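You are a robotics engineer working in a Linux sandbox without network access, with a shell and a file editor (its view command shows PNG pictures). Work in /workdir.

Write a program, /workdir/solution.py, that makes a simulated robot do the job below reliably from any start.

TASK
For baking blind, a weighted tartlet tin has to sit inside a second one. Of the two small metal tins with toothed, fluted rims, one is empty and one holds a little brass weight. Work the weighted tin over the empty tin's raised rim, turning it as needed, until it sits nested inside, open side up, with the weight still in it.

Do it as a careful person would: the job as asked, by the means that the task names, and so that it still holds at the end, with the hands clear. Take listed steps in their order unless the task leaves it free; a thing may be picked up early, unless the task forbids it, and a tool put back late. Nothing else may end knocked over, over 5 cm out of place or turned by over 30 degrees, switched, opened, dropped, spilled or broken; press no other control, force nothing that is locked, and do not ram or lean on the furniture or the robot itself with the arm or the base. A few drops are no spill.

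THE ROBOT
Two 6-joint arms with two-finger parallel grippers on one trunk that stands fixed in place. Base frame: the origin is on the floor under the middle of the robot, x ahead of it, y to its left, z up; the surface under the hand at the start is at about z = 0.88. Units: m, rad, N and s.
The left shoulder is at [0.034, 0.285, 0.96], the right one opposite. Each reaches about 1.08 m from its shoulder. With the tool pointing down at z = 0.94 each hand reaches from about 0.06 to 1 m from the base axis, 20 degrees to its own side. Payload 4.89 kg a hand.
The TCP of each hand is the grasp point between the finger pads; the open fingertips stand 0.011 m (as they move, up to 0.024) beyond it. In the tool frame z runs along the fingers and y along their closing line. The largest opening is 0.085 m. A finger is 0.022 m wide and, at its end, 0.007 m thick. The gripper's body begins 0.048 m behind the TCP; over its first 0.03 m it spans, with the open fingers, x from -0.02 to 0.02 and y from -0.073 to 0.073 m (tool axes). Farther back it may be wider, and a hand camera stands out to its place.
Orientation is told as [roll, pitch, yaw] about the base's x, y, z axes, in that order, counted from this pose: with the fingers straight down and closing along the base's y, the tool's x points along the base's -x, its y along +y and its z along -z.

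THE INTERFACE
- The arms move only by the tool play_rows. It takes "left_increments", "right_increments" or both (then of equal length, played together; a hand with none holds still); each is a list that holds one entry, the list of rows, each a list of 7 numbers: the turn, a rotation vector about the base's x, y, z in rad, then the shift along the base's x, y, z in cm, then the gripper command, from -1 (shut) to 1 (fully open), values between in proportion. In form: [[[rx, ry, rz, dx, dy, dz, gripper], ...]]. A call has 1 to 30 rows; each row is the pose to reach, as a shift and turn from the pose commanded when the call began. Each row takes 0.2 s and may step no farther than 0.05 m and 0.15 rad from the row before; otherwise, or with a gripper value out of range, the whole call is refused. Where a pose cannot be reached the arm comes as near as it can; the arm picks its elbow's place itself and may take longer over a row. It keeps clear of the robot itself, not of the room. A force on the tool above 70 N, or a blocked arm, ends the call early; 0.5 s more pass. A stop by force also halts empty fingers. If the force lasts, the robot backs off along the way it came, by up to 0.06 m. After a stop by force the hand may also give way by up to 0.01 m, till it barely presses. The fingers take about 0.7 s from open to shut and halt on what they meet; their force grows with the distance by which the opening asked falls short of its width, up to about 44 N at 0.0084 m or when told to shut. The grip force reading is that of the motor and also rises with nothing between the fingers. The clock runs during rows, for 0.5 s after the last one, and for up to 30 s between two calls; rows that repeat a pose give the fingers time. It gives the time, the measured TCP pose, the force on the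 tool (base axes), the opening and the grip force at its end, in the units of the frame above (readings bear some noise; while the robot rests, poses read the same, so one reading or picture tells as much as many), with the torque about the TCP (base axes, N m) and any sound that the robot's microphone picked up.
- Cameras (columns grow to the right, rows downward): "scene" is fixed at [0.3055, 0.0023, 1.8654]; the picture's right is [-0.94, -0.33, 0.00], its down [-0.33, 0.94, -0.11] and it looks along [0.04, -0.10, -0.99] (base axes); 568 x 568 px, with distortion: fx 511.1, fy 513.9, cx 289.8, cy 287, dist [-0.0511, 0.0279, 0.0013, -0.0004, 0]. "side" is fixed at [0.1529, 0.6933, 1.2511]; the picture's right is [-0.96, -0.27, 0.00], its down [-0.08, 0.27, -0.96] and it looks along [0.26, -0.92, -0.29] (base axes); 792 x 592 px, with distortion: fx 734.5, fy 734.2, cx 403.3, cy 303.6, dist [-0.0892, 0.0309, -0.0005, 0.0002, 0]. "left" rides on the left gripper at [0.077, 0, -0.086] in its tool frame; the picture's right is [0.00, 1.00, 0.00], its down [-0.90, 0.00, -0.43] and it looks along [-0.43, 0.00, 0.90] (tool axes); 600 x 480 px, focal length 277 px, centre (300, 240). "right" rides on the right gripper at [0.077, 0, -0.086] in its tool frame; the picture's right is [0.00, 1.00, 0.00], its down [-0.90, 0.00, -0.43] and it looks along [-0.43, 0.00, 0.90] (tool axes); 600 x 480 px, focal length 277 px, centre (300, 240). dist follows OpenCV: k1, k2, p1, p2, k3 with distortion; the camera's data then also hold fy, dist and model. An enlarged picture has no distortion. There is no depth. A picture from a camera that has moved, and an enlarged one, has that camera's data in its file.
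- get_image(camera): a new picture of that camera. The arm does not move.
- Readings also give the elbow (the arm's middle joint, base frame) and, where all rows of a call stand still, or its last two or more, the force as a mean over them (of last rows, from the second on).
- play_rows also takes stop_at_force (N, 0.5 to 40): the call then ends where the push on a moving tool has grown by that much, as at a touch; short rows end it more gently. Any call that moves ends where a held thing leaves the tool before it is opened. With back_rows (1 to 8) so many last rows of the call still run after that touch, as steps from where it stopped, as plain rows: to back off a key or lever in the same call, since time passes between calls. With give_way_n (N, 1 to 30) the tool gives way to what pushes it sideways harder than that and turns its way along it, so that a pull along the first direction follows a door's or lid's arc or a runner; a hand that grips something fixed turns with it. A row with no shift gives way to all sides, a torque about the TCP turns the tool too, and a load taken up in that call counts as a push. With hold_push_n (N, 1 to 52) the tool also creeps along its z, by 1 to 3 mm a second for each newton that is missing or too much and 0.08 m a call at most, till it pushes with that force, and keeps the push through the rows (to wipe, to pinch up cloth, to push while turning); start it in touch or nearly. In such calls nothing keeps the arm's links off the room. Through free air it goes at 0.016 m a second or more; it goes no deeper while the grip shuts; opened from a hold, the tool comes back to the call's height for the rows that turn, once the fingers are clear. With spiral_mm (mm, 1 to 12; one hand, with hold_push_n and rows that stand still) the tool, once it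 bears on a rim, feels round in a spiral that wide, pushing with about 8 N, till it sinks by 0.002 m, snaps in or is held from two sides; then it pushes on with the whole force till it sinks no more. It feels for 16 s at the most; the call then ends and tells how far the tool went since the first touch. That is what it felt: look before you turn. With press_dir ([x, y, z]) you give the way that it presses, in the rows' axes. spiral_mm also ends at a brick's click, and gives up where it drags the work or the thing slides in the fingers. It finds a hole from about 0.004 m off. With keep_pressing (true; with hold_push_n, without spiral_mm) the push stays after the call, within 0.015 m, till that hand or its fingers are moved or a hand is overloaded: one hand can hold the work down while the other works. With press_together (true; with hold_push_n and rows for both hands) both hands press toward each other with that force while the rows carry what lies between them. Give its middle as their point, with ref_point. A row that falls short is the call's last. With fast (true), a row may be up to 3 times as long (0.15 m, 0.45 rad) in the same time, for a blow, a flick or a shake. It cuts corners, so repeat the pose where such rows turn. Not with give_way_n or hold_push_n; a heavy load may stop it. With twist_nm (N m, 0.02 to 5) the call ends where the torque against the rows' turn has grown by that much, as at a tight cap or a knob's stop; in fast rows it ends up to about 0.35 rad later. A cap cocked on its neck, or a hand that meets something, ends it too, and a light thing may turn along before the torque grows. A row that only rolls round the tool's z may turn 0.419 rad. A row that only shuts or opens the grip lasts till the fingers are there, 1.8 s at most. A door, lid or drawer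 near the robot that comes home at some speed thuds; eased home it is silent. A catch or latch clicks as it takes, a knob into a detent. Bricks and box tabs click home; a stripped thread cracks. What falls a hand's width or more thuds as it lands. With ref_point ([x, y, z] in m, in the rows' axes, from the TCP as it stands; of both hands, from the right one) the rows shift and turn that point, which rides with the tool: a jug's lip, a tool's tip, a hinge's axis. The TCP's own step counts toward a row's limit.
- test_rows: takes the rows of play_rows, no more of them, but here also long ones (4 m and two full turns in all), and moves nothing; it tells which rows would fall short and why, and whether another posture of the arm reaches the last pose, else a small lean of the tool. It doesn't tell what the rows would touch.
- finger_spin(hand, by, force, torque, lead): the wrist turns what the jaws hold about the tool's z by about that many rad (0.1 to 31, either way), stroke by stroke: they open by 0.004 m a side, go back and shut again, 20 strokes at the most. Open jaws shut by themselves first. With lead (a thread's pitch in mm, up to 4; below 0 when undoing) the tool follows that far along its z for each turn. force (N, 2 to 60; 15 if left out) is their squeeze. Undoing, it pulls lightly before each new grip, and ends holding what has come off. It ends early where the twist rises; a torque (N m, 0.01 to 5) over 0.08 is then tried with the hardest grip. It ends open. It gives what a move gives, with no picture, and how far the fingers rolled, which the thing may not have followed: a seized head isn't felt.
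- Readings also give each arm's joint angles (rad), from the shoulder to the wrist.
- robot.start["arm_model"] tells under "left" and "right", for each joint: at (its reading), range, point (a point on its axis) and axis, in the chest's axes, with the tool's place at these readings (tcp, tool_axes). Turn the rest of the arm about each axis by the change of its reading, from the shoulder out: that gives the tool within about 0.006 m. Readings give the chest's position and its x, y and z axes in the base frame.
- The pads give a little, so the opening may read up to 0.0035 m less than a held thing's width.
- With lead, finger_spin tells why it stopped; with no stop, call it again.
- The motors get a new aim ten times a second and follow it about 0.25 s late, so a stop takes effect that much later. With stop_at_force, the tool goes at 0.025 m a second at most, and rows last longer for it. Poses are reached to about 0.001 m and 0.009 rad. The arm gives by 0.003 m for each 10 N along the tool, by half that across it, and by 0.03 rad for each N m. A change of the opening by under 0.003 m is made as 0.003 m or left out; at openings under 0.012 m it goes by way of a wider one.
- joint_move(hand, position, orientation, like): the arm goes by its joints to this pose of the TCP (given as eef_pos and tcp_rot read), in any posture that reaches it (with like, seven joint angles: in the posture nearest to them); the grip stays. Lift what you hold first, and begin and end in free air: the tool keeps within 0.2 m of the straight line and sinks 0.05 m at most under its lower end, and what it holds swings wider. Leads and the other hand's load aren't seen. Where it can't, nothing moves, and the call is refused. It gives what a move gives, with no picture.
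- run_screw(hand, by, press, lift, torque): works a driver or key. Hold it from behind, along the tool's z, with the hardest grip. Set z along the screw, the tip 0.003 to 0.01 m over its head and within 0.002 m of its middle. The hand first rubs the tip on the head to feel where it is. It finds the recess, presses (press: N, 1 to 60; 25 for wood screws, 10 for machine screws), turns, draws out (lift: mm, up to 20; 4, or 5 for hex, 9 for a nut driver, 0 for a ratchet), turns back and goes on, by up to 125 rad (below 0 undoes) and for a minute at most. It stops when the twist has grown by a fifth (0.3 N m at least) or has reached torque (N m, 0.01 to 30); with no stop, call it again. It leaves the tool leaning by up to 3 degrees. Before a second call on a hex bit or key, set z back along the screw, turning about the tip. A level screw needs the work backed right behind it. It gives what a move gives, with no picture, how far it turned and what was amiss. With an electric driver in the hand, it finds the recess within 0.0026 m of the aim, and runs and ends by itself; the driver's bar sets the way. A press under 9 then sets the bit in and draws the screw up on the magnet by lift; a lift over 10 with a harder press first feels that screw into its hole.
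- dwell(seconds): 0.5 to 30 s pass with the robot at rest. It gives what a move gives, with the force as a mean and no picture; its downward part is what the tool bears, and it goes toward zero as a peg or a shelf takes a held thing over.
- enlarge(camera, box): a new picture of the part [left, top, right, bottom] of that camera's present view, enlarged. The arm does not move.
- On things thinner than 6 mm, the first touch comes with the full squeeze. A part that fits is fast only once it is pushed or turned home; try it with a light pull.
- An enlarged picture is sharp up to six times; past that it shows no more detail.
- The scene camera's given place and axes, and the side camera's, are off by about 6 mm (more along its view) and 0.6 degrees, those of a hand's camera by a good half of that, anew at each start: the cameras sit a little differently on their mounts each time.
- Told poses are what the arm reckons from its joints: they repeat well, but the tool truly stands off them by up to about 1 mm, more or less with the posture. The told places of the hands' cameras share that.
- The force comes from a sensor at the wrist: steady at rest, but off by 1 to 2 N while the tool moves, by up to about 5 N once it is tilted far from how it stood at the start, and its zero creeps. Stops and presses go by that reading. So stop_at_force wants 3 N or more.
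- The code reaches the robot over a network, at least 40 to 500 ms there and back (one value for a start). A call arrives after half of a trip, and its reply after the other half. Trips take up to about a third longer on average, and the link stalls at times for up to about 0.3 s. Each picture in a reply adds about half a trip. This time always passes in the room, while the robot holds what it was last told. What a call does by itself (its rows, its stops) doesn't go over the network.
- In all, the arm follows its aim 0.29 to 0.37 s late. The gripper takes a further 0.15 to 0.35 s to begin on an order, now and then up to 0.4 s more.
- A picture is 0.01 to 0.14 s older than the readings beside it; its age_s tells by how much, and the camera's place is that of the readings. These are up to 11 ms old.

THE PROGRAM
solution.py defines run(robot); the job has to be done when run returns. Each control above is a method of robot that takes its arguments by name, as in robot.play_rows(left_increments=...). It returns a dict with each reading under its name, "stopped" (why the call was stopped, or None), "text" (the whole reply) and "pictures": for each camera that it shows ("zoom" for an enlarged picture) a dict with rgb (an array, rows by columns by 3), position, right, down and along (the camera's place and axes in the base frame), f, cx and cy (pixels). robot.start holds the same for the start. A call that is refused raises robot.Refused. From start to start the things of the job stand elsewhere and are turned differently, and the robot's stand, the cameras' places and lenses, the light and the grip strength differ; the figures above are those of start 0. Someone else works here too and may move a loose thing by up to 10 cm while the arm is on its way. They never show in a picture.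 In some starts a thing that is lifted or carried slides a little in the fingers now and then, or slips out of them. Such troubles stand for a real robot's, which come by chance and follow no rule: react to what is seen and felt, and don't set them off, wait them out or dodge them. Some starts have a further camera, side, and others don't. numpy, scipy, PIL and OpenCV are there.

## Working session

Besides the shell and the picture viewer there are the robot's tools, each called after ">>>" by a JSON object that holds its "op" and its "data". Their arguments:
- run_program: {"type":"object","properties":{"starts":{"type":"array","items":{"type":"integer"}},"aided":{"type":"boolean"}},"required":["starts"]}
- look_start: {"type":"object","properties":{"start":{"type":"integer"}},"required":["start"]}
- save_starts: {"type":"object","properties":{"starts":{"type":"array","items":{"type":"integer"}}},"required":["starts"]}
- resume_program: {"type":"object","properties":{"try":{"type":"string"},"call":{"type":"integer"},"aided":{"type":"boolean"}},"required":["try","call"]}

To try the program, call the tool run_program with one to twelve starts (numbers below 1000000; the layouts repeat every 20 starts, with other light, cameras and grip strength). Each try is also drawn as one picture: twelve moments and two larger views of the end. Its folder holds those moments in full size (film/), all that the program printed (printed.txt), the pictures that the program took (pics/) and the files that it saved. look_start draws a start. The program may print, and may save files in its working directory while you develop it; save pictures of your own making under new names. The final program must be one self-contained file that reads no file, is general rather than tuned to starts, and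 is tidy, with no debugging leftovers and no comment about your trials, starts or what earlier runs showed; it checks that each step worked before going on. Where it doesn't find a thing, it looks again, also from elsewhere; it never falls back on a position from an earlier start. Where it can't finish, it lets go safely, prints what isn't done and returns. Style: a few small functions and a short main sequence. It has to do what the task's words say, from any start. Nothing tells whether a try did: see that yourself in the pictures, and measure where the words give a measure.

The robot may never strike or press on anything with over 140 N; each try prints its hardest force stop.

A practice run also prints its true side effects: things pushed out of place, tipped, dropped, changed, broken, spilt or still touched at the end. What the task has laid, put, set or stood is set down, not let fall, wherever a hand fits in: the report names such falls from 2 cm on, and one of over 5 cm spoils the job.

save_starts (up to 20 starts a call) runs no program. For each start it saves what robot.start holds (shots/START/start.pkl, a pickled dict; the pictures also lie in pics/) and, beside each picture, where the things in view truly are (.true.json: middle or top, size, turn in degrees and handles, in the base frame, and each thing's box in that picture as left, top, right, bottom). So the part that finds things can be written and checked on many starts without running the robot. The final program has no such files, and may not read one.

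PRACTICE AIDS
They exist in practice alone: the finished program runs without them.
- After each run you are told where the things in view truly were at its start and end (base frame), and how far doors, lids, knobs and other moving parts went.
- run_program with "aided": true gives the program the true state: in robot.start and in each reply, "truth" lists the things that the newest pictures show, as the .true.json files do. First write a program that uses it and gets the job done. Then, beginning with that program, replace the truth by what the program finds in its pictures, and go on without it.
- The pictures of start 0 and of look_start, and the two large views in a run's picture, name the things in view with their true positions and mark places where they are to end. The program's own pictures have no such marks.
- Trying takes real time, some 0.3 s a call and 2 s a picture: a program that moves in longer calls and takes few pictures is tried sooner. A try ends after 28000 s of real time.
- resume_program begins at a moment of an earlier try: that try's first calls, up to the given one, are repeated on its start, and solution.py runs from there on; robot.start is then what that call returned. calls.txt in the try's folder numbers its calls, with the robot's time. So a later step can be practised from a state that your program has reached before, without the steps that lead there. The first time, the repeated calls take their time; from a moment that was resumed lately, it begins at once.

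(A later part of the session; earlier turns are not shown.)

>>> {"op": "run_program", "data": {"starts": [1,2,3,4,5,6,7,8,9,10,14,17], "aided": true}}

```text
start 1: the program ran to its end; ended at 42 s after 33 calls; force stops 0; side effects: none; picture: runs/008_start1/film.png
truly, at the start (base frame, m): fluted tartlet tin middle [0.884, 0.035, 0.889], turned 165.0 degrees; fluted tartlet tin middle [0.947, -0.033, 0.889], turned -149.0 degrees; sponge middle [0.739, 0.414, 0.895]; churn crank middle [0.762, 0.58, 0.99], turned to -0.1 degrees (shut 0.0, open 360.0); lettuce leaf middle [0.919, 0.338, 0.912], turned -170.0 degrees; lettuce leaf middle [0.925, 0.359, 0.905], turned 165.0 degrees; salad bowl middle [0.926, 0.361, 0.91], turned 135.0 degrees; lettuce leaf middle [0.926, 0.361, 0.893], turned 135.0 degrees; butter churn middle [0.757, 0.587, 0.98], turned -45.0 degrees; twenty gram weight middle [0.884, 0.035, 0.893], turned 135.0 degrees
truly, at the end (base frame, m): fluted tartlet tin middle [0.947, -0.033, 0.9], turned 151.0 degrees; fluted tartlet tin middle [0.947, -0.033, 0.889], turned -149.0 degrees; sponge middle [0.739, 0.414, 0.895]; churn crank middle [0.762, 0.58, 0.99], turned to -0.1 degrees (shut 0.0, open 360.0); lettuce leaf middle [0.919, 0.338, 0.912], turned -170.0 degrees; lettuce leaf middle [0.925, 0.359, 0.905], turned 165.0 degrees; salad bowl middle [0.926, 0.361, 0.91], turned 135.0 degrees; lettuce leaf middle [0.926, 0.361, 0.893], turned 135.0 degrees; butter churn middle [0.757, 0.587, 0.98], turned -45.0 degrees
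truly, parts that move: churn crank turns from 0 (shut) to 360 (open) degrees: -0.1 at the start, -0.1 to -0.1 on the way, -0.1 at the end
 [0.911, 0.929])]
SNAP hover None
      [([0.948, -0.033, 0.916], 151.0, 0, [0.907, 0.925]), ([0.947, -0.033, 0.889], -149.0, 0, [0.88, 0.898]), ([0.948, -0.033, 0.92], 121.0, 0, [0.911, 0.929])]
SNAP scenehover None
      [([0.948, -0.033, 0.915], 151.0, 0, [0.907, 0.924]), ([0.947, -0.033, 0.889], -149.0, 0, [0.88, 0.898]), ([0.948, -0.033, 0.92], 121.0, 0, [0.911, 0.929])]
fix 25.4 [0.9416, -0.0353, 0.9342] [0.002, -0.525, 0.539] F [0.7, -1.3, -2.8] [0.26, -0.04, 0.11] gap 0.0573 21.6  []
      [([0.947, -0.033, 0.913], 151.0, 0, [0.904, 0.922]), ([0.947, -0.033, 0.889], -149.0, 0, [0.88, 0.898]), ([0.947, -0.033, 0.917], 121.0, 0, [0.908, 0.926])]
lower 29.7 [0.9417, -0.0353, 0.9213] [0.002, -0.525, 0.539] F [1.3, -1.9, -1.7] [0.36, -0.01, 0.17] gap 0.0573 21.3 stopped in row 17  []
      [([0.947, -0.033, 0.9], 151.0, 0, [0.891, 0.909]), ([0.947, -0.033, 0.889], -149.0, 0, [0.88, 0.898]), ([0.947, -0.033, 0.904], 121.0, 0, [0.895, 0.913])]
open 31.4 [0.9417, -0.0353, 0.9213] [0.002, -0.525, 0.539] F [1.1, -2.0, -2.3] [0.36, 0.0, 0.17] gap 0.0741 0.1  []
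      [([0.947, -0.033, 0.9], 151.0, 0, [0.891, 0.909]), ([0.947, -0.033, 0.889], -149.0, 0, [0.88, 0.898]), ([0.947, -0.033, 0.904], 121.0, 0, [0.895, 0.913])]
up 32.6 [0.9418, -0.0352, 0.9556] [0.002, -0.524, 0.539] F [0.7, -2.0, -2.7] [0.38, -0.08, 0.13] gap 0.0741 0.0  []
      [([0.947, -0.033, 0.9], 151.0, 0, [0.891, 0.909]), ([0.947, -0.033, 0.889], -149.0, 0, [0.88, 0.898]), ([0.947, -0.033, 0.904], 121.0, 0, [0.895, 0.913])]
SNAP final None
      [([0.947, -0.033, 0.9], 151.0, 0, [0.891, 0.909]), ([0.947, -0.033, 0.889], -149.0, 0, [0.88, 0.898]), ([0.947, -0.033, 0.904], 121.0, 0, [0.895, 0.913])]
up 35.4 [0.9415, -0.035, 1.0366] [0.002, -0.525, 0.539] F [1.2, -1.5, -2.1] [0.27, 0.02, 0.13] gap 0.0741 0.0  []
      [([0.947, -0.033, 0.9], 151.0, 0, [0.891, 0.909]), ([0.947, -0.033, 0.889], -149.0, 0, [0.88, 0.898]), ([0.947, -0.033, 0.904], 121.0, 0, [0.895, 0.913])]
SNAP finalhigh None
      [([0.947, -0.033, 0.9], 151.0, 0, [0.891, 0.909]), ([0.947, -0.033, 0.889], -149.0, 0, [0.88, 0.898]), ([0.947, -0.033, 0.904], 121.0, 0, [0.895, 0.913])]
home 40.5 [0.4995, -0.2544, 1.1936] [0.004, -0.004, 0.0] F [-0.4, 0.1, -0.2] [-0.01, -0.04, 0.01] gap 0.0741 0.0  []
      [([0.947, -0.033, 0.9], 151.0, 0, [0.891, 0.909]), ([0.947, -0.033, 0.889], -149.0, 0, [0.88, 0.898])]
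SNAP sceneend None
      [([0.947, -0.033, 0.9], 151.0, 0, [0.891, 0.909]), ([0.947, -0.033, 0.889], -149.0, 0, [0.88, 0.898])]

start 2: the program ran to its end; ended at 26 s after 33 calls; force stops 0; side effects: none; picture: runs/008_start2/film.png
truly, at the start (base frame, m): fluted tartlet tin middle [0.4, 0.1, 0.889], turned 120.0 degrees; fluted tartlet tin middle [0.418, -0.127, 0.889], turned -65.0 degrees; pudding basin middle [0.63, -0.19, 0.908], turned 90.0 degrees; apple middle [0.633, 0.094, 0.909], turned 91.0 degrees; lettuce leaf middle [0.638, 0.289, 0.912], turned 145.0 degrees; dial middle [0.62, -0.45, 0.928], turned to 0.0 degrees (shut 0.0, open 355.0); onion middle [0.636, -0.034, 0.91], turned 90.0 degrees; twenty gram weight middle [0.4, 0.1, 0.893], turned 90.0 degrees; lettuce leaf middle [0.658, 0.299, 0.905], turned 120.0 degrees; salad bowl middle [0.66, 0.3, 0.91], turned 90.0 degrees; kitchen timer middle [0.62, -0.45, 0.897], turned -90.0 degrees; lettuce leaf middle [0.66, 0.3, 0.893], turned 90.0 degrees; five hundred gram weight middle [0.8, -0.22, 0.906], turned -90.0 degrees; two hundred gram weight middle [0.8, -0.158, 0.899], turned -90.0 degrees; rice jug middle [0.758, -0.43, 0.925], turned -180.0 degrees; hundred gram weight middle [0.8, -0.096, 0.895], turned -90.0 degrees
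truly, at the end (base frame, m): fluted tartlet tin middle [0.418, -0.127, 0.9], turned 115.0 degrees; fluted tartlet tin middle [0.418, -0.127, 0.889], turned -65.0 degrees; pudding basin middle [0.63, -0.19, 0.908], turned 90.0 degrees; twenty gram weight middle [0.418, -0.127, 0.904], turned 85.0 degrees; apple middle [0.633, 0.094, 0.909], turned 91.0 degrees; lettuce leaf middle [0.638, 0.289, 0.912], turned 145.0 degrees; dial middle [0.62, -0.45, 0.928], turned to 0.0 degrees (shut 0.0, open 355.0); onion middle [0.636, -0.034, 0.91], turned 90.0 degrees; lettuce leaf middle [0.658, 0.299, 0.905], turned 120.0 degrees; salad bowl middle [0.66, 0.3, 0.91], turned 90.0 degrees; kitchen timer middle [0.62, -0.45, 0.897], turned -90.0 degrees; lettuce leaf middle [0.66, 0.3, 0.893], turned 90.0 degrees; five hundred gram weight middle [0.8, -0.22, 0.906], turned -90.0 degrees; two hundred gram weight middle [0.8, -0.158, 0.899], turned -90.0 degrees; rice jug middle [0.758, -0.43, 0.925], turned -180.0 degrees; hundred gram weight middle [0.8, -0.096, 0.895], turned -90.0 degrees
truly, parts that move: dial turns from 0 (shut) to 355 (open) degrees: 0 at the start, 0 to 0 on the way, 0 at the end; salad spinner crank turns from 0 (shut) to 360 (open) degrees: 0 at the start, 0 to 0 on the way, 0 at the end
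[0.906, 0.925]), ([0.418, -0.127, 0.889], -65.0, 0, [0.88, 0.898]), ([0.418, -0.127, 0.92], 85.0, 0, [0.911, 0.929])]
SNAP scenehover None
      [([0.418, -0.127, 0.915], 115.0, 0, [0.906, 0.925]), ([0.418, -0.127, 0.889], -65.0, 0, [0.88, 0.898]), ([0.418, -0.127, 0.92], 85.0, 0, [0.911, 0.929])]
fix 15.7 [0.4177, -0.1269, 0.931] [-0.002, -0.003, -0.083] F [0.0, 0.1, -0.5] [0.0, 0.0, 0.01] gap 0.0568 28.0  []
      [([0.418, -0.127, 0.913], 115.0, 0, [0.903, 0.922]), ([0.418, -0.127, 0.889], -65.0, 0, [0.88, 0.898]), ([0.418, -0.127, 0.917], 85.0, 0, [0.908, 0.926])]
lower 19.7 [0.4176, -0.1269, 0.9181] [-0.002, -0.003, -0.083] F [0.2, 0.4, 0.1] [-0.02, 0.0, 0.02] gap 0.0568 27.8 stopped in row 17  []
      [([0.418, -0.127, 0.9], 115.0, 0, [0.89, 0.909]), ([0.418, -0.127, 0.889], -65.0, 0, [0.88, 0.898]), ([0.418, -0.127, 0.904], 85.0, 0, [0.895, 0.913])]
open 21.0 [0.4176, -0.1269, 0.9181] [-0.002, -0.003, -0.083] F [0.0, -0.2, 0.0] [0.04, 0.0, 0.01] gap 0.0744 0.1  []
      [([0.418, -0.127, 0.9], 115.0, 0, [0.89, 0.909]), ([0.418, -0.127, 0.889], -65.0, 0, [0.88, 0.898]), ([0.418, -0.127, 0.904], 85.0, 0, [0.895, 0.913])]
up 22.0 [0.4174, -0.1271, 0.9527] [-0.002, -0.005, -0.083] F [-0.5, -0.1, 0.1] [0.01, -0.06, -0.02] gap 0.0744 0.0  []
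      [([0.418, -0.127, 0.9], 115.0, 0, [0.89, 0.909]), ([0.418, -0.127, 0.889], -65.0, 0, [0.88, 0.898]), ([0.418, -0.127, 0.904], 85.0, 0, [0.895, 0.913])]
SNAP final None
      [([0.418, -0.127, 0.9], 115.0, 0, [0.89, 0.909]), ([0.418, -0.127, 0.889], -65.0, 0, [0.88, 0.898]), ([0.418, -0.127, 0.904], 85.0, 0, [0.895, 0.913])]
up 23.5 [0.4174, -0.1272, 1.0332] [-0.002, -0.005, -0.083] F [-0.1, 0.3, -0.1] [-0.04, -0.01, -0.02] gap 0.0744 0.0  []
      [([0.418, -0.127, 0.9], 115.0, 0, [0.89, 0.909]), ([0.418, -0.127, 0.889], -65.0, 0, [0.88, 0.898]), ([0.418, -0.127, 0.904], 85.0, 0, [0.895, 0.913])]
SNAP finalhigh None
      [([0.418, -0.127, 0.9], 115.0, 0, [0.89, 0.909]), ([0.418, -0.127, 0.889], -65.0, 0, [0.88, 0.898]), ([0.418, -0.127, 0.904], 85.0, 0, [0.895, 0.913])]
home 25.4 [0.5106, -0.2321, 1.1137] [0.0, 0.002, 0.002] F [0.1, 0.4, -0.2] [-0.05, 0.03, 0.0] gap 0.0744 0.1  []
      [([0.418, -0.127, 0.9], 115.0, 0, [0.89, 0.909]), ([0.418, -0.127, 0.889], -65.0, 0, [0.88, 0.898]), ([0.418, -0.127, 0.904], 85.0, 0, [0.895, 0.913])]
SNAP sceneend None
      [([0.418, -0.127, 0.9], 115.0, 0, [0.89, 0.909]), ([0.418, -0.127, 0.889], -65.0, 0, [0.88, 0.898]), ([0.418, -0.127, 0.904], 85.0, 0, [0.895, 0.913])]

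start 3: the program ran to its end; ended at 37 s after 33 calls; force stops 0; side effects: none; picture: runs/008_start3/film.png
truly, at the start (base frame, m): fluted tartlet tin middle [0.4, 0.15, 0.889], turned 120.0 degrees; fluted tartlet tin middle [0.441, 0.043, 0.889], turned 114.0 degrees; pudding basin middle [0.63, -0.14, 0.908], turned 90.0 degrees; onion middle [0.636, 0.016, 0.91], turned 90.0 degrees; sponge middle [0.565, 0.52, 0.895]; lettuce leaf middle [0.638, 0.339, 0.912], turned 145.0 degrees; churn crank middle [0.699, 0.621, 0.99], turned to -0.1 degrees (shut 0.0, open 360.0); lettuce leaf middle [0.658, 0.349, 0.905], turned 120.0 degrees; salad bowl middle [0.66, 0.35, 0.91], turned 90.0 degrees; lettuce leaf middle [0.66, 0.35, 0.893], turned 90.0 degrees; apple middle [0.633, 0.144, 0.909], turned 91.0 degrees; butter churn middle [0.701, 0.63, 0.98], turned -90.0 degrees; two hundred gram weight middle [0.8, -0.108, 0.899], turned -90.0 degrees; hundred gram weight middle [0.8, -0.046, 0.895], turned -90.0 degrees; five hundred gram weight middle [0.8, -0.17, 0.906], turned -90.0 degrees; fifty gram weight middle [0.8, 0.016, 0.892], turned -90.0 degrees
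truly, at the end (base frame, m): fluted tartlet tin middle [0.442, 0.043, 0.9], turned 114.0 degrees; fluted tartlet tin middle [0.442, 0.043, 0.889], turned 114.0 degrees; pudding basin middle [0.63, -0.14, 0.908], turned 90.0 degrees; onion middle [0.636, 0.016, 0.91], turned 90.0 degrees; sponge middle [0.565, 0.52, 0.895]; lettuce leaf middle [0.638, 0.339, 0.912], turned 145.0 degrees; twenty gram weight middle [0.442, 0.043, 0.904], turned 84.0 degrees; lettuce leaf middle [0.658, 0.349, 0.905], turned 120.0 degrees; salad bowl middle [0.66, 0.35, 0.91], turned 90.0 degrees; lettuce leaf middle [0.66, 0.35, 0.893], turned 90.0 degrees; apple middle [0.633, 0.144, 0.909], turned 91.0 degrees; butter churn middle [0.701, 0.63, 0.98], turned -90.0 degrees; two hundred gram weight middle [0.8, -0.108, 0.899], turned -90.0 degrees; hundred gram weight middle [0.8, -0.046, 0.895], turned -90.0 degrees; five hundred gram weight middle [0.8, -0.17, 0.906], turned -90.0 degrees; fifty gram weight middle [0.8, 0.016, 0.892], turned -90.0 degrees
truly, parts that move: churn crank turns from 0 (shut) to 360 (open) degrees: -0.1 at the start, -0.1 to -0.1 on the way, -0.1 at the end; dial turns from 0 (shut) to 355 (open) degrees: 0 at the start, 0 to 0 on the way, 0 at the end
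ne
      [([0.441, 0.043, 0.915], 114.0, 0, [0.907, 0.924]), ([0.441, 0.043, 0.889], 114.0, 0, [0.88, 0.898]), ([0.441, 0.043, 0.92], 84.0, 0, [0.911, 0.929])]
SNAP scenehover None
      [([0.441, 0.043, 0.916], 114.0, 0, [0.907, 0.924]), ([0.441, 0.043, 0.889], 114.0, 0, [0.88, 0.898]), ([0.441, 0.043, 0.92], 84.0, 0, [0.911, 0.929])]
fix 22.5 [0.4409, 0.0429, 0.9311] [0.002, 0.0, -0.103] F [0.2, 0.2, 0.2] [-0.05, 0.0, 0.01] gap 0.0568 22.3  []
      [([0.442, 0.043, 0.913], 114.0, 0, [0.904, 0.922]), ([0.441, 0.043, 0.889], 114.0, 0, [0.88, 0.898]), ([0.442, 0.043, 0.917], 84.0, 0, [0.908, 0.926])]
lower 26.7 [0.4409, 0.043, 0.9179] [0.002, 0.0, -0.103] F [-0.2, 0.8, 0.3] [-0.09, -0.02, 0.0] gap 0.0568 21.7 stopped in row 17  []
      [([0.442, 0.043, 0.9], 114.0, 0, [0.891, 0.908]), ([0.442, 0.043, 0.889], 114.0, 0, [0.88, 0.898]), ([0.442, 0.043, 0.904], 84.0, 0, [0.895, 0.913])]
open 28.3 [0.4409, 0.043, 0.9179] [0.002, 0.0, -0.103] F [0.3, 0.4, 0.1] [-0.04, 0.03, 0.01] gap 0.0749 0.0  []
      [([0.442, 0.043, 0.9], 114.0, 0, [0.891, 0.909]), ([0.442, 0.043, 0.889], 114.0, 0, [0.88, 0.898]), ([0.442, 0.043, 0.904], 84.0, 0, [0.895, 0.913])]
up 29.4 [0.4409, 0.0429, 0.9532] [0.0, -0.002, -0.103] F [0.2, 0.3, 0.2] [-0.05, 0.01, 0.0] gap 0.0749 0.1  []
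      [([0.442, 0.043, 0.9], 114.0, 0, [0.891, 0.909]), ([0.442, 0.043, 0.889], 114.0, 0, [0.88, 0.898]), ([0.442, 0.043, 0.904], 84.0, 0, [0.895, 0.913])]
SNAP final None
      [([0.442, 0.043, 0.9], 114.0, 0, [0.891, 0.909]), ([0.442, 0.043, 0.889], 114.0, 0, [0.88, 0.898]), ([0.442, 0.043, 0.904], 84.0, 0, [0.895, 0.913])]
up 32.0 [0.4408, 0.0431, 1.0333] [0.002, 0.0, -0.103] F [-0.6, 0.3, -0.8] [-0.04, -0.07, 0.01] gap 0.0749 0.1  []
      [([0.442, 0.043, 0.9], 114.0, 0, [0.891, 0.909]), ([0.442, 0.043, 0.889], 114.0, 0, [0.88, 0.898]), ([0.442, 0.043, 0.904], 84.0, 0, [0.895, 0.913])]
SNAP finalhigh None
      [([0.442, 0.043, 0.9], 114.0, 0, [0.891, 0.909]), ([0.442, 0.043, 0.889], 114.0, 0, [0.88, 0.898]), ([0.442, 0.043, 0.904], 84.0, 0, [0.895, 0.913])]
home 36.1 [0.5349, 0.4518, 1.1353] [-0.007, -0.002, -0.004] F [-0.8, 0.4, 0.1] [-0.06, -0.15, 0.01] gap 0.0749 0.0  []
      [([0.442, 0.043, 0.9], 114.0, 0, [0.891, 0.909]), ([0.442, 0.043, 0.889], 114.0, 0, [0.88, 0.898]), ([0.442, 0.043, 0.904], 84.0, 0, [0.895, 0.913])]
SNAP sceneend None
      [([0.442, 0.043, 0.9], 114.0, 0, [0.891, 0.909]), ([0.442, 0.043, 0.889], 114.0, 0, [0.88, 0.898]), ([0.442, 0.043, 0.904], 84.0, 0, [0.895, 0.913])]

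start 4: the program ran to its end; ended at 49 s after 51 calls; force stops 0; side effects: none; picture: runs/008_start4/film.png
truly, at the start (base frame, m): fluted tartlet tin middle [0.35, 0.1, 0.889], turned 120.0 degrees; fluted tartlet tin middle [0.344, -0.19, 0.889], turned 123.0 degrees; dial middle [0.57, -0.45, 0.928], turned to 0.0 degrees (shut 0.0, open 355.0); apple middle [0.583, 0.094, 0.909], turned 91.0 degrees; twenty gram weight middle [0.35, 0.1, 0.893], turned 90.0 degrees; kitchen timer middle [0.57, -0.45, 0.897], turned -90.0 degrees; pudding basin middle [0.58, -0.19, 0.908], turned 90.0 degrees; onion middle [0.586, -0.034, 0.91], turned 90.0 degrees; lettuce leaf middle [0.588, 0.29, 0.912], turned 145.0 degrees; rice jug middle [0.708, -0.43, 0.925], turned -180.0 degrees; lettuce leaf middle [0.608, 0.3, 0.905], turned 120.0 degrees; salad bowl middle [0.61, 0.3, 0.91], turned 90.0 degrees; lettuce leaf middle [0.61, 0.3, 0.893], turned 90.0 degrees; five hundred gram weight middle [0.75, -0.22, 0.906], turned -90.0 degrees; two hundred gram weight middle [0.75, -0.158, 0.899], turned -90.0 degrees; fifty gram weight middle [0.75, -0.034, 0.892], turned -90.0 degrees
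truly, at the end (base frame, m): fluted tartlet tin middle [0.35, 0.097, 0.889], turned 120.0 degrees; fluted tartlet tin middle [0.344, -0.19, 0.889], turned 123.0 degrees; dial middle [0.57, -0.45, 0.928], turned to 0.0 degrees (shut 0.0, open 355.0); kitchen timer middle [0.57, -0.45, 0.897], turned -90.0 degrees; apple middle [0.583, 0.094, 0.909], turned 91.0 degrees; pudding basin middle [0.58, -0.19, 0.908], turned 90.0 degrees; twenty gram weight middle [0.35, 0.086, 0.893], turned 90.0 degrees; rice jug middle [0.708, -0.43, 0.925], turned -180.0 degrees; onion middle [0.586, -0.034, 0.91], turned 90.0 degrees; lettuce leaf middle [0.588, 0.29, 0.912], turned 145.0 degrees; lettuce leaf middle [0.608, 0.3, 0.905], turned 120.0 degrees; salad bowl middle [0.61, 0.3, 0.91], turned 90.0 degrees; lettuce leaf middle [0.61, 0.3, 0.893], turned 90.0 degrees; five hundred gram weight middle [0.75, -0.22, 0.906], turned -90.0 degrees; nutcracker lever middle [0.62, -0.75, 1.122], turned to -95.0 degrees (shut -95.0, open 3.0); two hundred gram weight middle [0.75, -0.158, 0.899], turned -90.0 degrees
truly, parts that move: dial turns from 0 (shut) to 355 (open) degrees: 0 at the start, 0 to 0 on the way, 0 at the end; nutcracker lever turns from -95 (shut) to 3 (open) degrees: -95 at the start, -95 to -95 on the way, -95 at the end
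, -0.05, 0.02] gap 0.0851 0.2  []
      [([0.35, 0.098, 0.889], 120.0, 0, [0.88, 0.898]), ([0.344, -0.19, 0.889], 123.0, 0, [0.88, 0.898]), ([0.35, 0.087, 0.893], 90.0, 0, [0.884, 0.902])]
grip 36.5 [0.3496, 0.0693, 0.9074] [0.002, -0.002, 0.0] F [-0.2, 0.2, 0.6] [-0.03, -0.04, 0.02] gap 0.0503 0.3  []
      [([0.35, 0.097, 0.889], 120.0, 0, [0.88, 0.898]), ([0.344, -0.19, 0.889], 123.0, 0, [0.88, 0.898]), ([0.35, 0.086, 0.893], 90.0, 0, [0.884, 0.902])]
lift 38.2 [0.3492, 0.0686, 0.9347] [0.002, -0.002, 0.0] F [-0.1, 0.5, -0.6] [-0.09, -0.01, -0.01] gap 0.0503 0.1  []
      [([0.35, 0.097, 0.889], 120.0, 0, [0.88, 0.898]), ([0.344, -0.19, 0.889], 123.0, 0, [0.88, 0.898]), ([0.35, 0.086, 0.893], 90.0, 0, [0.884, 0.902])]
SNAP held None
      [([0.35, 0.097, 0.889], 120.0, 0, [0.88, 0.898]), ([0.344, -0.19, 0.889], 123.0, 0, [0.88, 0.898]), ([0.35, 0.086, 0.893], 90.0, 0, [0.884, 0.902])]
open 40.7 [0.3492, 0.0685, 0.9345] [0.002, -0.002, 0.0] F [-0.4, 0.2, -0.6] [-0.05, -0.06, -0.01] gap 0.0744 0.0  []
      [([0.35, 0.097, 0.889], 120.0, 0, [0.88, 0.898]), ([0.344, -0.19, 0.889], 123.0, 0, [0.88, 0.898]), ([0.35, 0.086, 0.893], 90.0, 0, [0.884, 0.902])]
up 41.8 [0.3486, 0.0692, 0.9698] [0.002, -0.002, 0.0] F [-0.7, 0.1, -0.4] [-0.03, -0.08, -0.02] gap 0.0744 0.0  []
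      [([0.35, 0.097, 0.889], 120.0, 0, [0.88, 0.898]), ([0.344, -0.19, 0.889], 123.0, 0, [0.88, 0.898]), ([0.35, 0.086, 0.893], 90.0, 0, [0.884, 0.902])]
SNAP final None
      [([0.35, 0.097, 0.889], 120.0, 0, [0.88, 0.898]), ([0.344, -0.19, 0.889], 123.0, 0, [0.88, 0.898]), ([0.35, 0.086, 0.893], 90.0, 0, [0.884, 0.902])]
up 43.8 [0.3491, 0.0695, 1.0141] [0.002, -0.002, 0.0] F [-0.4, -0.1, 0.2] [0.0, -0.05, -0.01] gap 0.0744 0.0  []
      [([0.35, 0.097, 0.889], 120.0, 0, [0.88, 0.898]), ([0.344, -0.19, 0.889], 123.0, 0, [0.88, 0.898]), ([0.35, 0.086, 0.893], 90.0, 0, [0.884, 0.902])]
SNAP finalhigh None
      [([0.35, 0.097, 0.889], 120.0, 0, [0.88, 0.898]), ([0.344, -0.19, 0.889], 123.0, 0, [0.88, 0.898]), ([0.35, 0.086, 0.893], 90.0, 0, [0.884, 0.902])]
home 47.9 [0.5001, -0.3582, 1.1526] [0.002, -0.002, 0.0] F [0.1, 0.6, -0.4] [-0.11, 0.01, 0.0] gap 0.0744 0.1  []
      [([0.35, 0.097, 0.889], 120.0, 0, [0.88, 0.898]), ([0.344, -0.19, 0.889], 123.0, 0, [0.88, 0.898]), ([0.35, 0.086, 0.893], 90.0, 0, [0.884, 0.902])]
SNAP sceneend None
      [([0.35, 0.097, 0.889], 120.0, 0, [0.88, 0.898]), ([0.344, -0.19, 0.889], 123.0, 0, [0.88, 0.898]), ([0.35, 0.086, 0.893], 90.0, 0, [0.884, 0.902])]

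start 5: the program ran to its end; ended at 58 s after 51 calls; force stops 0; side effects: none; picture: runs/008_start5/film.png
truly, at the start (base frame, m): fluted tartlet tin middle [0.4, 0.1, 0.889], turned 120.0 degrees; fluted tartlet tin middle [0.397, -0.142, 0.889], turned -175.0 degrees; dial middle [0.62, -0.45, 0.928], turned to 0.0 degrees (shut 0.0, open 355.0); pudding basin middle [0.63, -0.19, 0.908], turned 90.0 degrees; kitchen timer middle [0.62, -0.45, 0.897], turned -90.0 degrees; rice jug middle [0.758, -0.43, 0.925], turned -180.0 degrees; twenty gram weight middle [0.4, 0.1, 0.893], turned 90.0 degrees; five hundred gram weight middle [0.8, -0.22, 0.906], turned -90.0 degrees; apple middle [0.633, 0.094, 0.909], turned 91.0 degrees; two hundred gram weight middle [0.8, -0.158, 0.899], turned -90.0 degrees; onion middle [0.636, -0.034, 0.91], turned 90.0 degrees; lettuce leaf middle [0.638, 0.29, 0.912], turned 145.0 degrees; hundred gram weight middle [0.8, -0.096, 0.895], turned -90.0 degrees; lettuce leaf middle [0.658, 0.3, 0.905], turned 120.0 degrees; salad bowl middle [0.66, 0.3, 0.91], turned 90.0 degrees; lettuce leaf middle [0.66, 0.3, 0.893], turned 90.0 degrees
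truly, at the end (base frame, m): fluted tartlet tin middle [0.4, 0.054, 0.889], turned 121.0 degrees; fluted tartlet tin middle [0.397, -0.142, 0.889], turned -175.0 degrees; dial middle [0.62, -0.45, 0.928], turned to 0.0 degrees (shut 0.0, open 355.0); kitchen timer middle [0.62, -0.45, 0.897], turned -90.0 degrees; pudding basin middle [0.63, -0.19, 0.908], turned 90.0 degrees; rice jug middle [0.758, -0.43, 0.925], turned -180.0 degrees; twenty gram weight middle [0.401, 0.043, 0.893], turned 90.0 degrees; five hundred gram weight middle [0.8, -0.22, 0.906], turned -90.0 degrees; apple middle [0.633, 0.094, 0.909], turned 91.0 degrees; lettuce leaf middle [0.638, 0.29, 0.912], turned 145.0 degrees; two hundred gram weight middle [0.8, -0.158, 0.899], turned -90.0 degrees; onion middle [0.636, -0.034, 0.91], turned 90.0 degrees; lettuce leaf middle [0.658, 0.3, 0.905], turned 120.0 degrees; salad bowl middle [0.66, 0.3, 0.91], turned 90.0 degrees; lettuce leaf middle [0.66, 0.3, 0.893], turned 90.0 degrees; nutcracker lever middle [0.67, -0.75, 1.122], turned to -95.0 degrees (shut -95.0, open 3.0)
truly, parts that move: dial turns from 0 (shut) to 355 (open) degrees: 0 at the start, 0 to 0 on the way, 0 at the end; nutcracker lever turns from -95 (shut) to 3 (open) degrees: -95 at the start, -95 to -95 on the way, -95 at the end
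ap 0.0851 0.1  []
      [([0.399, 0.066, 0.889], 121.0, 0, [0.88, 0.898]), ([0.397, -0.142, 0.889], -175.0, 0, [0.88, 0.898]), ([0.4, 0.055, 0.893], 91.0, 0, [0.884, 0.902])]
grip 43.7 [0.398, 0.0253, 0.9074] [0.002, 0.001, 0.019] F [-0.3, -0.5, 0.0] [0.05, -0.04, 0.01] gap 0.0503 0.1  []
      [([0.4, 0.054, 0.889], 121.0, 0, [0.88, 0.898]), ([0.397, -0.142, 0.889], -175.0, 0, [0.88, 0.898]), ([0.401, 0.043, 0.893], 90.0, 0, [0.884, 0.902])]
lift 45.6 [0.3979, 0.0254, 0.9351] [0.002, 0.0, 0.019] F [-0.2, -0.8, -0.9] [0.12, -0.04, -0.01] gap 0.0503 0.1  []
      [([0.4, 0.054, 0.889], 121.0, 0, [0.88, 0.898]), ([0.397, -0.142, 0.889], -175.0, 0, [0.88, 0.898]), ([0.401, 0.043, 0.893], 90.0, 0, [0.884, 0.902])]
SNAP held None
      [([0.4, 0.054, 0.889], 121.0, 0, [0.88, 0.898]), ([0.397, -0.142, 0.889], -175.0, 0, [0.88, 0.898]), ([0.401, 0.043, 0.893], 90.0, 0, [0.884, 0.902])]
open 48.5 [0.3979, 0.0254, 0.935] [0.002, 0.001, 0.019] F [-0.1, -0.3, -0.9] [0.05, -0.02, 0.0] gap 0.0745 0.1  []
      [([0.4, 0.054, 0.889], 121.0, 0, [0.88, 0.898]), ([0.397, -0.142, 0.889], -175.0, 0, [0.88, 0.898]), ([0.401, 0.043, 0.893], 90.0, 0, [0.884, 0.902])]
up 49.7 [0.3979, 0.0253, 0.9698] [0.002, 0.0, 0.019] F [-0.4, -0.2, -0.2] [0.02, -0.06, 0.0] gap 0.0745 0.1  []
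      [([0.4, 0.054, 0.889], 121.0, 0, [0.88, 0.898]), ([0.397, -0.142, 0.889], -175.0, 0, [0.88, 0.898]), ([0.401, 0.043, 0.893], 90.0, 0, [0.884, 0.902])]
SNAP final None
      [([0.4, 0.054, 0.889], 121.0, 0, [0.88, 0.898]), ([0.397, -0.142, 0.889], -175.0, 0, [0.88, 0.898]), ([0.401, 0.043, 0.893], 90.0, 0, [0.884, 0.902])]
up 52.5 [0.3981, 0.0252, 1.05] [0.002, 0.0, 0.019] F [-0.3, -0.2, -0.3] [0.03, -0.05, 0.0] gap 0.0745 0.0  []
      [([0.4, 0.054, 0.889], 121.0, 0, [0.88, 0.898]), ([0.397, -0.142, 0.889], -175.0, 0, [0.88, 0.898]), ([0.401, 0.043, 0.893], 90.0, 0, [0.884, 0.902])]
SNAP finalhigh None
      [([0.4, 0.054, 0.889], 121.0, 0, [0.88, 0.898]), ([0.397, -0.142, 0.889], -175.0, 0, [0.88, 0.898]), ([0.401, 0.043, 0.893], 90.0, 0, [0.884, 0.902])]
home 56.8 [0.5648, -0.355, 1.1137] [0.002, -0.004, 0.004] F [-0.5, -0.4, -0.5] [0.04, -0.07, 0.0] gap 0.0745 0.1  []
      [([0.4, 0.054, 0.889], 121.0, 0, [0.88, 0.898]), ([0.397, -0.142, 0.889], -175.0, 0, [0.88, 0.898]), ([0.401, 0.043, 0.893], 90.0, 0, [0.884, 0.902])]
SNAP sceneend None
      [([0.4, 0.054, 0.889], 121.0, 0, [0.88, 0.898]), ([0.397, -0.142, 0.889], -175.0, 0, [0.88, 0.898]), ([0.401, 0.043, 0.893], 90.0, 0, [0.884, 0.902])]

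start 6: the program ran to its end; ended at 43 s after 51 calls; force stops 0; side effects: none; picture: runs/008_start6/film.png
truly, at the start (base frame, m): fluted tartlet tin middle [0.35, 0.1, 0.889], turned 120.0 degrees; fluted tartlet tin middle [0.281, -0.202, 0.889], turned 178.0 degrees; dial middle [0.57, -0.45, 0.928], turned to 0.0 degrees (shut 0.0, open 355.0); apple middle [0.583, 0.094, 0.909], turned 91.0 degrees; pudding basin middle [0.58, -0.19, 0.908], turned 90.0 degrees; kitchen timer middle [0.57, -0.45, 0.897], turned -90.0 degrees; twenty gram weight middle [0.35, 0.1, 0.893], turned 90.0 degrees; onion middle [0.586, -0.034, 0.91], turned 90.0 degrees; lettuce leaf middle [0.588, 0.289, 0.912], turned 145.0 degrees; rice jug middle [0.708, -0.43, 0.925], turned -180.0 degrees; lettuce leaf middle [0.608, 0.299, 0.905], turned 120.0 degrees; salad bowl middle [0.61, 0.3, 0.91], turned 90.0 degrees; lettuce leaf middle [0.61, 0.3, 0.893], turned 90.0 degrees; five hundred gram weight middle [0.75, -0.22, 0.906], turned -90.0 degrees; two hundred gram weight middle [0.75, -0.158, 0.899], turned -90.0 degrees
truly, at the end (base frame, m): fluted tartlet tin middle [0.348, 0.103, 0.889], turned 126.0 degrees; fluted tartlet tin middle [0.281, -0.202, 0.889], turned 178.0 degrees; dial middle [0.57, -0.45, 0.928], turned to 0.0 degrees (shut 0.0, open 355.0); kitchen timer middle [0.57, -0.45, 0.897], turned -90.0 degrees; pudding basin middle [0.58, -0.19, 0.908], turned 90.0 degrees; apple middle [0.583, 0.094, 0.909], turned 91.0 degrees; twenty gram weight middle [0.347, 0.094, 0.893], turned 98.0 degrees; rice jug middle [0.708, -0.43, 0.925], turned -180.0 degrees; onion middle [0.586, -0.034, 0.91], turned 90.0 degrees; lettuce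 leaf middle [0.588, 0.289, 0.912], turned 145.0 degrees; five hundred gram weight middle [0.75, -0.22, 0.906], turned -90.0 degrees; lettuce leaf middle [0.608, 0.299, 0.905], turned 120.0 degrees; salad bowl middle [0.61, 0.3, 0.91], turned 90.0 degrees; lettuce leaf middle [0.61, 0.3, 0.893], turned 90.0 degrees; two hundred gram weight middle [0.75, -0.158, 0.899], turned -90.0 degrees; hundred gram weight middle [0.75, -0.096, 0.895], turned -90.0 degrees
truly, parts that move: dial turns from 0 (shut) to 355 (open) degrees: 0 at the start, 0 to 0 on the way, 0 at the end
349, 0.101, 0.889], 122.0, 1, [0.88, 0.898]), ([0.281, -0.202, 0.889], 178.0, 0, [0.88, 0.898]), ([0.349, 0.093, 0.893], 92.0, 1, [0.884, 0.902])]
grip 32.4 [0.3435, 0.0772, 0.9076] [-0.002, -0.002, 0.035] F [-0.2, -0.1, 0.1] [0.02, -0.02, 0.01] gap 0.0504 0.1  []
      [([0.348, 0.103, 0.889], 126.0, 0, [0.88, 0.898]), ([0.281, -0.202, 0.889], 178.0, 0, [0.88, 0.898]), ([0.347, 0.094, 0.893], 98.0, 0, [0.884, 0.902])]
lift 34.0 [0.3433, 0.077, 0.9352] [-0.002, -0.002, 0.035] F [-0.4, 0.5, -0.5] [-0.07, -0.04, -0.01] gap 0.0504 0.0  []
      [([0.348, 0.103, 0.889], 126.0, 0, [0.88, 0.898]), ([0.281, -0.202, 0.889], 178.0, 0, [0.88, 0.898]), ([0.347, 0.094, 0.893], 98.0, 0, [0.884, 0.902])]
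SNAP held None
      [([0.348, 0.103, 0.889], 126.0, 0, [0.88, 0.898]), ([0.281, -0.202, 0.889], 178.0, 0, [0.88, 0.898]), ([0.347, 0.094, 0.893], 98.0, 0, [0.884, 0.902])]
open 36.1 [0.3434, 0.077, 0.9351] [-0.002, -0.002, 0.035] F [-0.4, 0.1, -0.7] [-0.03, -0.03, -0.01] gap 0.0743 0.1  []
      [([0.348, 0.103, 0.889], 126.0, 0, [0.88, 0.898]), ([0.281, -0.202, 0.889], 178.0, 0, [0.88, 0.898]), ([0.347, 0.094, 0.893], 98.0, 0, [0.884, 0.902])]
up 37.1 [0.3436, 0.0773, 0.9699] [-0.002, -0.002, 0.035] F [0.1, -0.1, -1.2] [0.02, 0.01, 0.0] gap 0.0743 0.1  []
      [([0.348, 0.103, 0.889], 126.0, 0, [0.88, 0.898]), ([0.281, -0.202, 0.889], 178.0, 0, [0.88, 0.898]), ([0.347, 0.094, 0.893], 98.0, 0, [0.884, 0.902])]
SNAP final None
      [([0.348, 0.103, 0.889], 126.0, 0, [0.88, 0.898]), ([0.281, -0.202, 0.889], 178.0, 0, [0.88, 0.898]), ([0.347, 0.094, 0.893], 98.0, 0, [0.884, 0.902])]
up 38.8 [0.3435, 0.0776, 0.9973] [-0.002, -0.002, 0.035] F [-0.3, -0.2, -1.1] [0.03, -0.03, 0.0] gap 0.0743 0.1  []
      [([0.348, 0.103, 0.889], 126.0, 0, [0.88, 0.898]), ([0.281, -0.202, 0.889], 178.0, 0, [0.88, 0.898]), ([0.347, 0.094, 0.893], 98.0, 0, [0.884, 0.902])]
SNAP finalhigh None
      [([0.348, 0.103, 0.889], 126.0, 0, [0.88, 0.898]), ([0.281, -0.202, 0.889], 178.0, 0, [0.88, 0.898]), ([0.347, 0.094, 0.893], 98.0, 0, [0.884, 0.902])]
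home 42.5 [0.4609, -0.3344, 1.1297] [0.003, -0.002, 0.001] F [-0.3, 0.3, 0.1] [-0.06, -0.02, 0.0] gap 0.0743 0.0  []
      [([0.348, 0.103, 0.889], 126.0, 0, [0.88, 0.898]), ([0.281, -0.202, 0.889], 178.0, 0, [0.88, 0.898]), ([0.347, 0.094, 0.893], 98.0, 0, [0.884, 0.902])]
SNAP sceneend None
      [([0.348, 0.103, 0.889], 126.0, 0, [0.88, 0.898]), ([0.281, -0.202, 0.889], 178.0, 0, [0.88, 0.898]), ([0.347, 0.094, 0.893], 98.0, 0, [0.884, 0.902])]

start 7: the program ran to its end; ended at 32 s after 33 calls; force stops 0; side effects: none; picture: runs/008_start7/film.png
truly, at the start (base frame, m): fluted tartlet tin middle [0.35, 0.1, 0.889], turned 120.0 degrees; fluted tartlet tin middle [0.347, -0.123, 0.889], turned -140.0 degrees; pudding basin middle [0.58, -0.19, 0.908], turned 90.0 degrees; apple middle [0.583, 0.094, 0.909], turned 91.0 degrees; dial middle [0.57, -0.45, 0.928], turned to 0.0 degrees (shut 0.0, open 355.0); five hundred gram weight middle [0.75, -0.22, 0.906], turned -90.0 degrees; lettuce leaf middle [0.588, 0.289, 0.912], turned 145.0 degrees; two hundred gram weight middle [0.75, -0.158, 0.899], turned -90.0 degrees; kitchen timer middle [0.57, -0.45, 0.897], turned -90.0 degrees; onion middle [0.586, -0.034, 0.91], turned 90.0 degrees; rice jug middle [0.708, -0.43, 0.925], turned -180.0 degrees; lettuce leaf middle [0.608, 0.299, 0.905], turned 120.0 degrees; salad bowl middle [0.61, 0.3, 0.91], turned 90.0 degrees; lettuce leaf middle [0.61, 0.3, 0.893], turned 90.0 degrees; hundred gram weight middle [0.75, -0.096, 0.895], turned -90.0 degrees; twenty gram weight middle [0.35, 0.1, 0.893], turned 90.0 degrees
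truly, at the end (base frame, m): fluted tartlet tin middle [0.347, -0.123, 0.9], turned 100.0 degrees; fluted tartlet tin middle [0.347, -0.123, 0.889], turned -140.0 degrees; pudding basin middle [0.58, -0.19, 0.908], turned 90.0 degrees; apple middle [0.583, 0.094, 0.909], turned 91.0 degrees; dial middle [0.57, -0.45, 0.928], turned to 0.0 degrees (shut 0.0, open 355.0); five hundred gram weight middle [0.75, -0.22, 0.906], turned -90.0 degrees; lettuce leaf middle [0.588, 0.289, 0.912], turned 145.0 degrees; two hundred gram weight middle [0.75, -0.158, 0.899], turned -90.0 degrees; kitchen timer middle [0.57, -0.45, 0.897], turned -90.0 degrees; onion middle [0.586, -0.034, 0.91], turned 90.0 degrees; rice jug middle [0.708, -0.43, 0.925], turned -180.0 degrees; lettuce leaf middle [0.608, 0.299, 0.905], turned 120.0 degrees; salad bowl middle [0.61, 0.3, 0.91], turned 90.0 degrees; lettuce leaf middle [0.61, 0.3, 0.893], turned 90.0 degrees; hundred gram weight middle [0.75, -0.096, 0.895], turned -90.0 degrees; twenty gram weight middle [0.347, -0.123, 0.904], turned 70.0 degrees
truly, parts that move: dial turns from 0 (shut) to 355 (open) degrees: 0 at the start, 0 to 0 on the way, 0 at the end; salad spinner crank turns from 0 (shut) to 360 (open) degrees: 0 at the start, 0 to 0 on the way, 0 at the end; salad spinner lid turns from 0 (shut) to 100 (open) degrees: -0 at the start, -0 to -0 on the way, -0 at the end; left balance pan turns from -12 (shut) to 12 (open) degrees: -0 at the start, -0 to -0 on the way, -0 at the end
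25]), ([0.347, -0.123, 0.889], -140.0, 0, [0.88, 0.898]), ([0.347, -0.123, 0.92], 70.0, 0, [0.911, 0.929])]
SNAP scenehover None
      [([0.347, -0.123, 0.916], 100.0, 0, [0.907, 0.925]), ([0.347, -0.123, 0.889], -140.0, 0, [0.88, 0.898]), ([0.347, -0.123, 0.92], 70.0, 0, [0.911, 0.929])]
fix 19.6 [0.3466, -0.123, 0.9312] [0.0, -0.005, -0.349] F [0.0, -0.2, -0.1] [0.03, 0.0, 0.0] gap 0.0569 39.4  []
      [([0.347, -0.123, 0.912], 100.0, 0, [0.903, 0.921]), ([0.347, -0.123, 0.889], -140.0, 0, [0.88, 0.898]), ([0.347, -0.123, 0.916], 70.0, 0, [0.907, 0.925])]
lower 23.6 [0.3466, -0.123, 0.9188] [0.0, -0.005, -0.349] F [-0.1, -0.1, 0.3] [0.02, -0.02, 0.01] gap 0.0569 39.2 stopped in row 17  []
      [([0.347, -0.123, 0.9], 100.0, 0, [0.891, 0.909]), ([0.347, -0.123, 0.889], -140.0, 0, [0.88, 0.898]), ([0.347, -0.123, 0.904], 70.0, 0, [0.895, 0.913])]
open 25.1 [0.3466, -0.123, 0.9188] [0.0, -0.005, -0.349] F [-0.3, -0.1, 0.2] [0.02, -0.04, 0.0] gap 0.0745 0.1  []
      [([0.347, -0.123, 0.9], 100.0, 0, [0.891, 0.909]), ([0.347, -0.123, 0.889], -140.0, 0, [0.88, 0.898]), ([0.347, -0.123, 0.904], 70.0, 0, [0.895, 0.913])]
up 26.1 [0.3464, -0.1232, 0.9538] [0.002, -0.002, -0.349] F [-0.1, -0.4, -0.5] [0.06, -0.01, 0.0] gap 0.0745 0.1  []
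      [([0.347, -0.123, 0.9], 100.0, 0, [0.891, 0.909]), ([0.347, -0.123, 0.889], -140.0, 0, [0.88, 0.898]), ([0.347, -0.123, 0.904], 70.0, 0, [0.895, 0.913])]
SNAP final None
      [([0.347, -0.123, 0.9], 100.0, 0, [0.891, 0.909]), ([0.347, -0.123, 0.889], -140.0, 0, [0.88, 0.898]), ([0.347, -0.123, 0.904], 70.0, 0, [0.895, 0.913])]
up 28.2 [0.3463, -0.1232, 1.0334] [0.002, -0.002, -0.349] F [0.0, -0.1, -0.6] [0.01, 0.01, -0.01] gap 0.0745 0.1  []
      [([0.347, -0.123, 0.9], 100.0, 0, [0.891, 0.909]), ([0.347, -0.123, 0.889], -140.0, 0, [0.88, 0.898]), ([0.347, -0.123, 0.904], 70.0, 0, [0.895, 0.913])]
SNAP finalhigh None
      [([0.347, -0.123, 0.9], 100.0, 0, [0.891, 0.909]), ([0.347, -0.123, 0.889], -140.0, 0, [0.88, 0.898]), ([0.347, -0.123, 0.904], 70.0, 0, [0.895, 0.913])]
home 31.0 [0.5707, -0.2459, 1.1122] [0.005, 0.002, 0.0] F [-0.5, 0.1, -0.4] [-0.01, -0.06, 0.0] gap 0.0745 0.1  []
      [([0.347, -0.123, 0.9], 100.0, 0, [0.891, 0.909]), ([0.347, -0.123, 0.889], -140.0, 0, [0.88, 0.898]), ([0.347, -0.123, 0.904], 70.0, 0, [0.895, 0.913])]
SNAP sceneend None
      [([0.347, -0.123, 0.9], 100.0, 0, [0.891, 0.909]), ([0.347, -0.123, 0.889], -140.0, 0, [0.88, 0.898]), ([0.347, -0.123, 0.904], 70.0, 0, [0.895, 0.913])]

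start 8: the program ran to its end; ended at 30 s after 33 calls; force stops 0; side effects: none; picture: runs/008_start8/film.png
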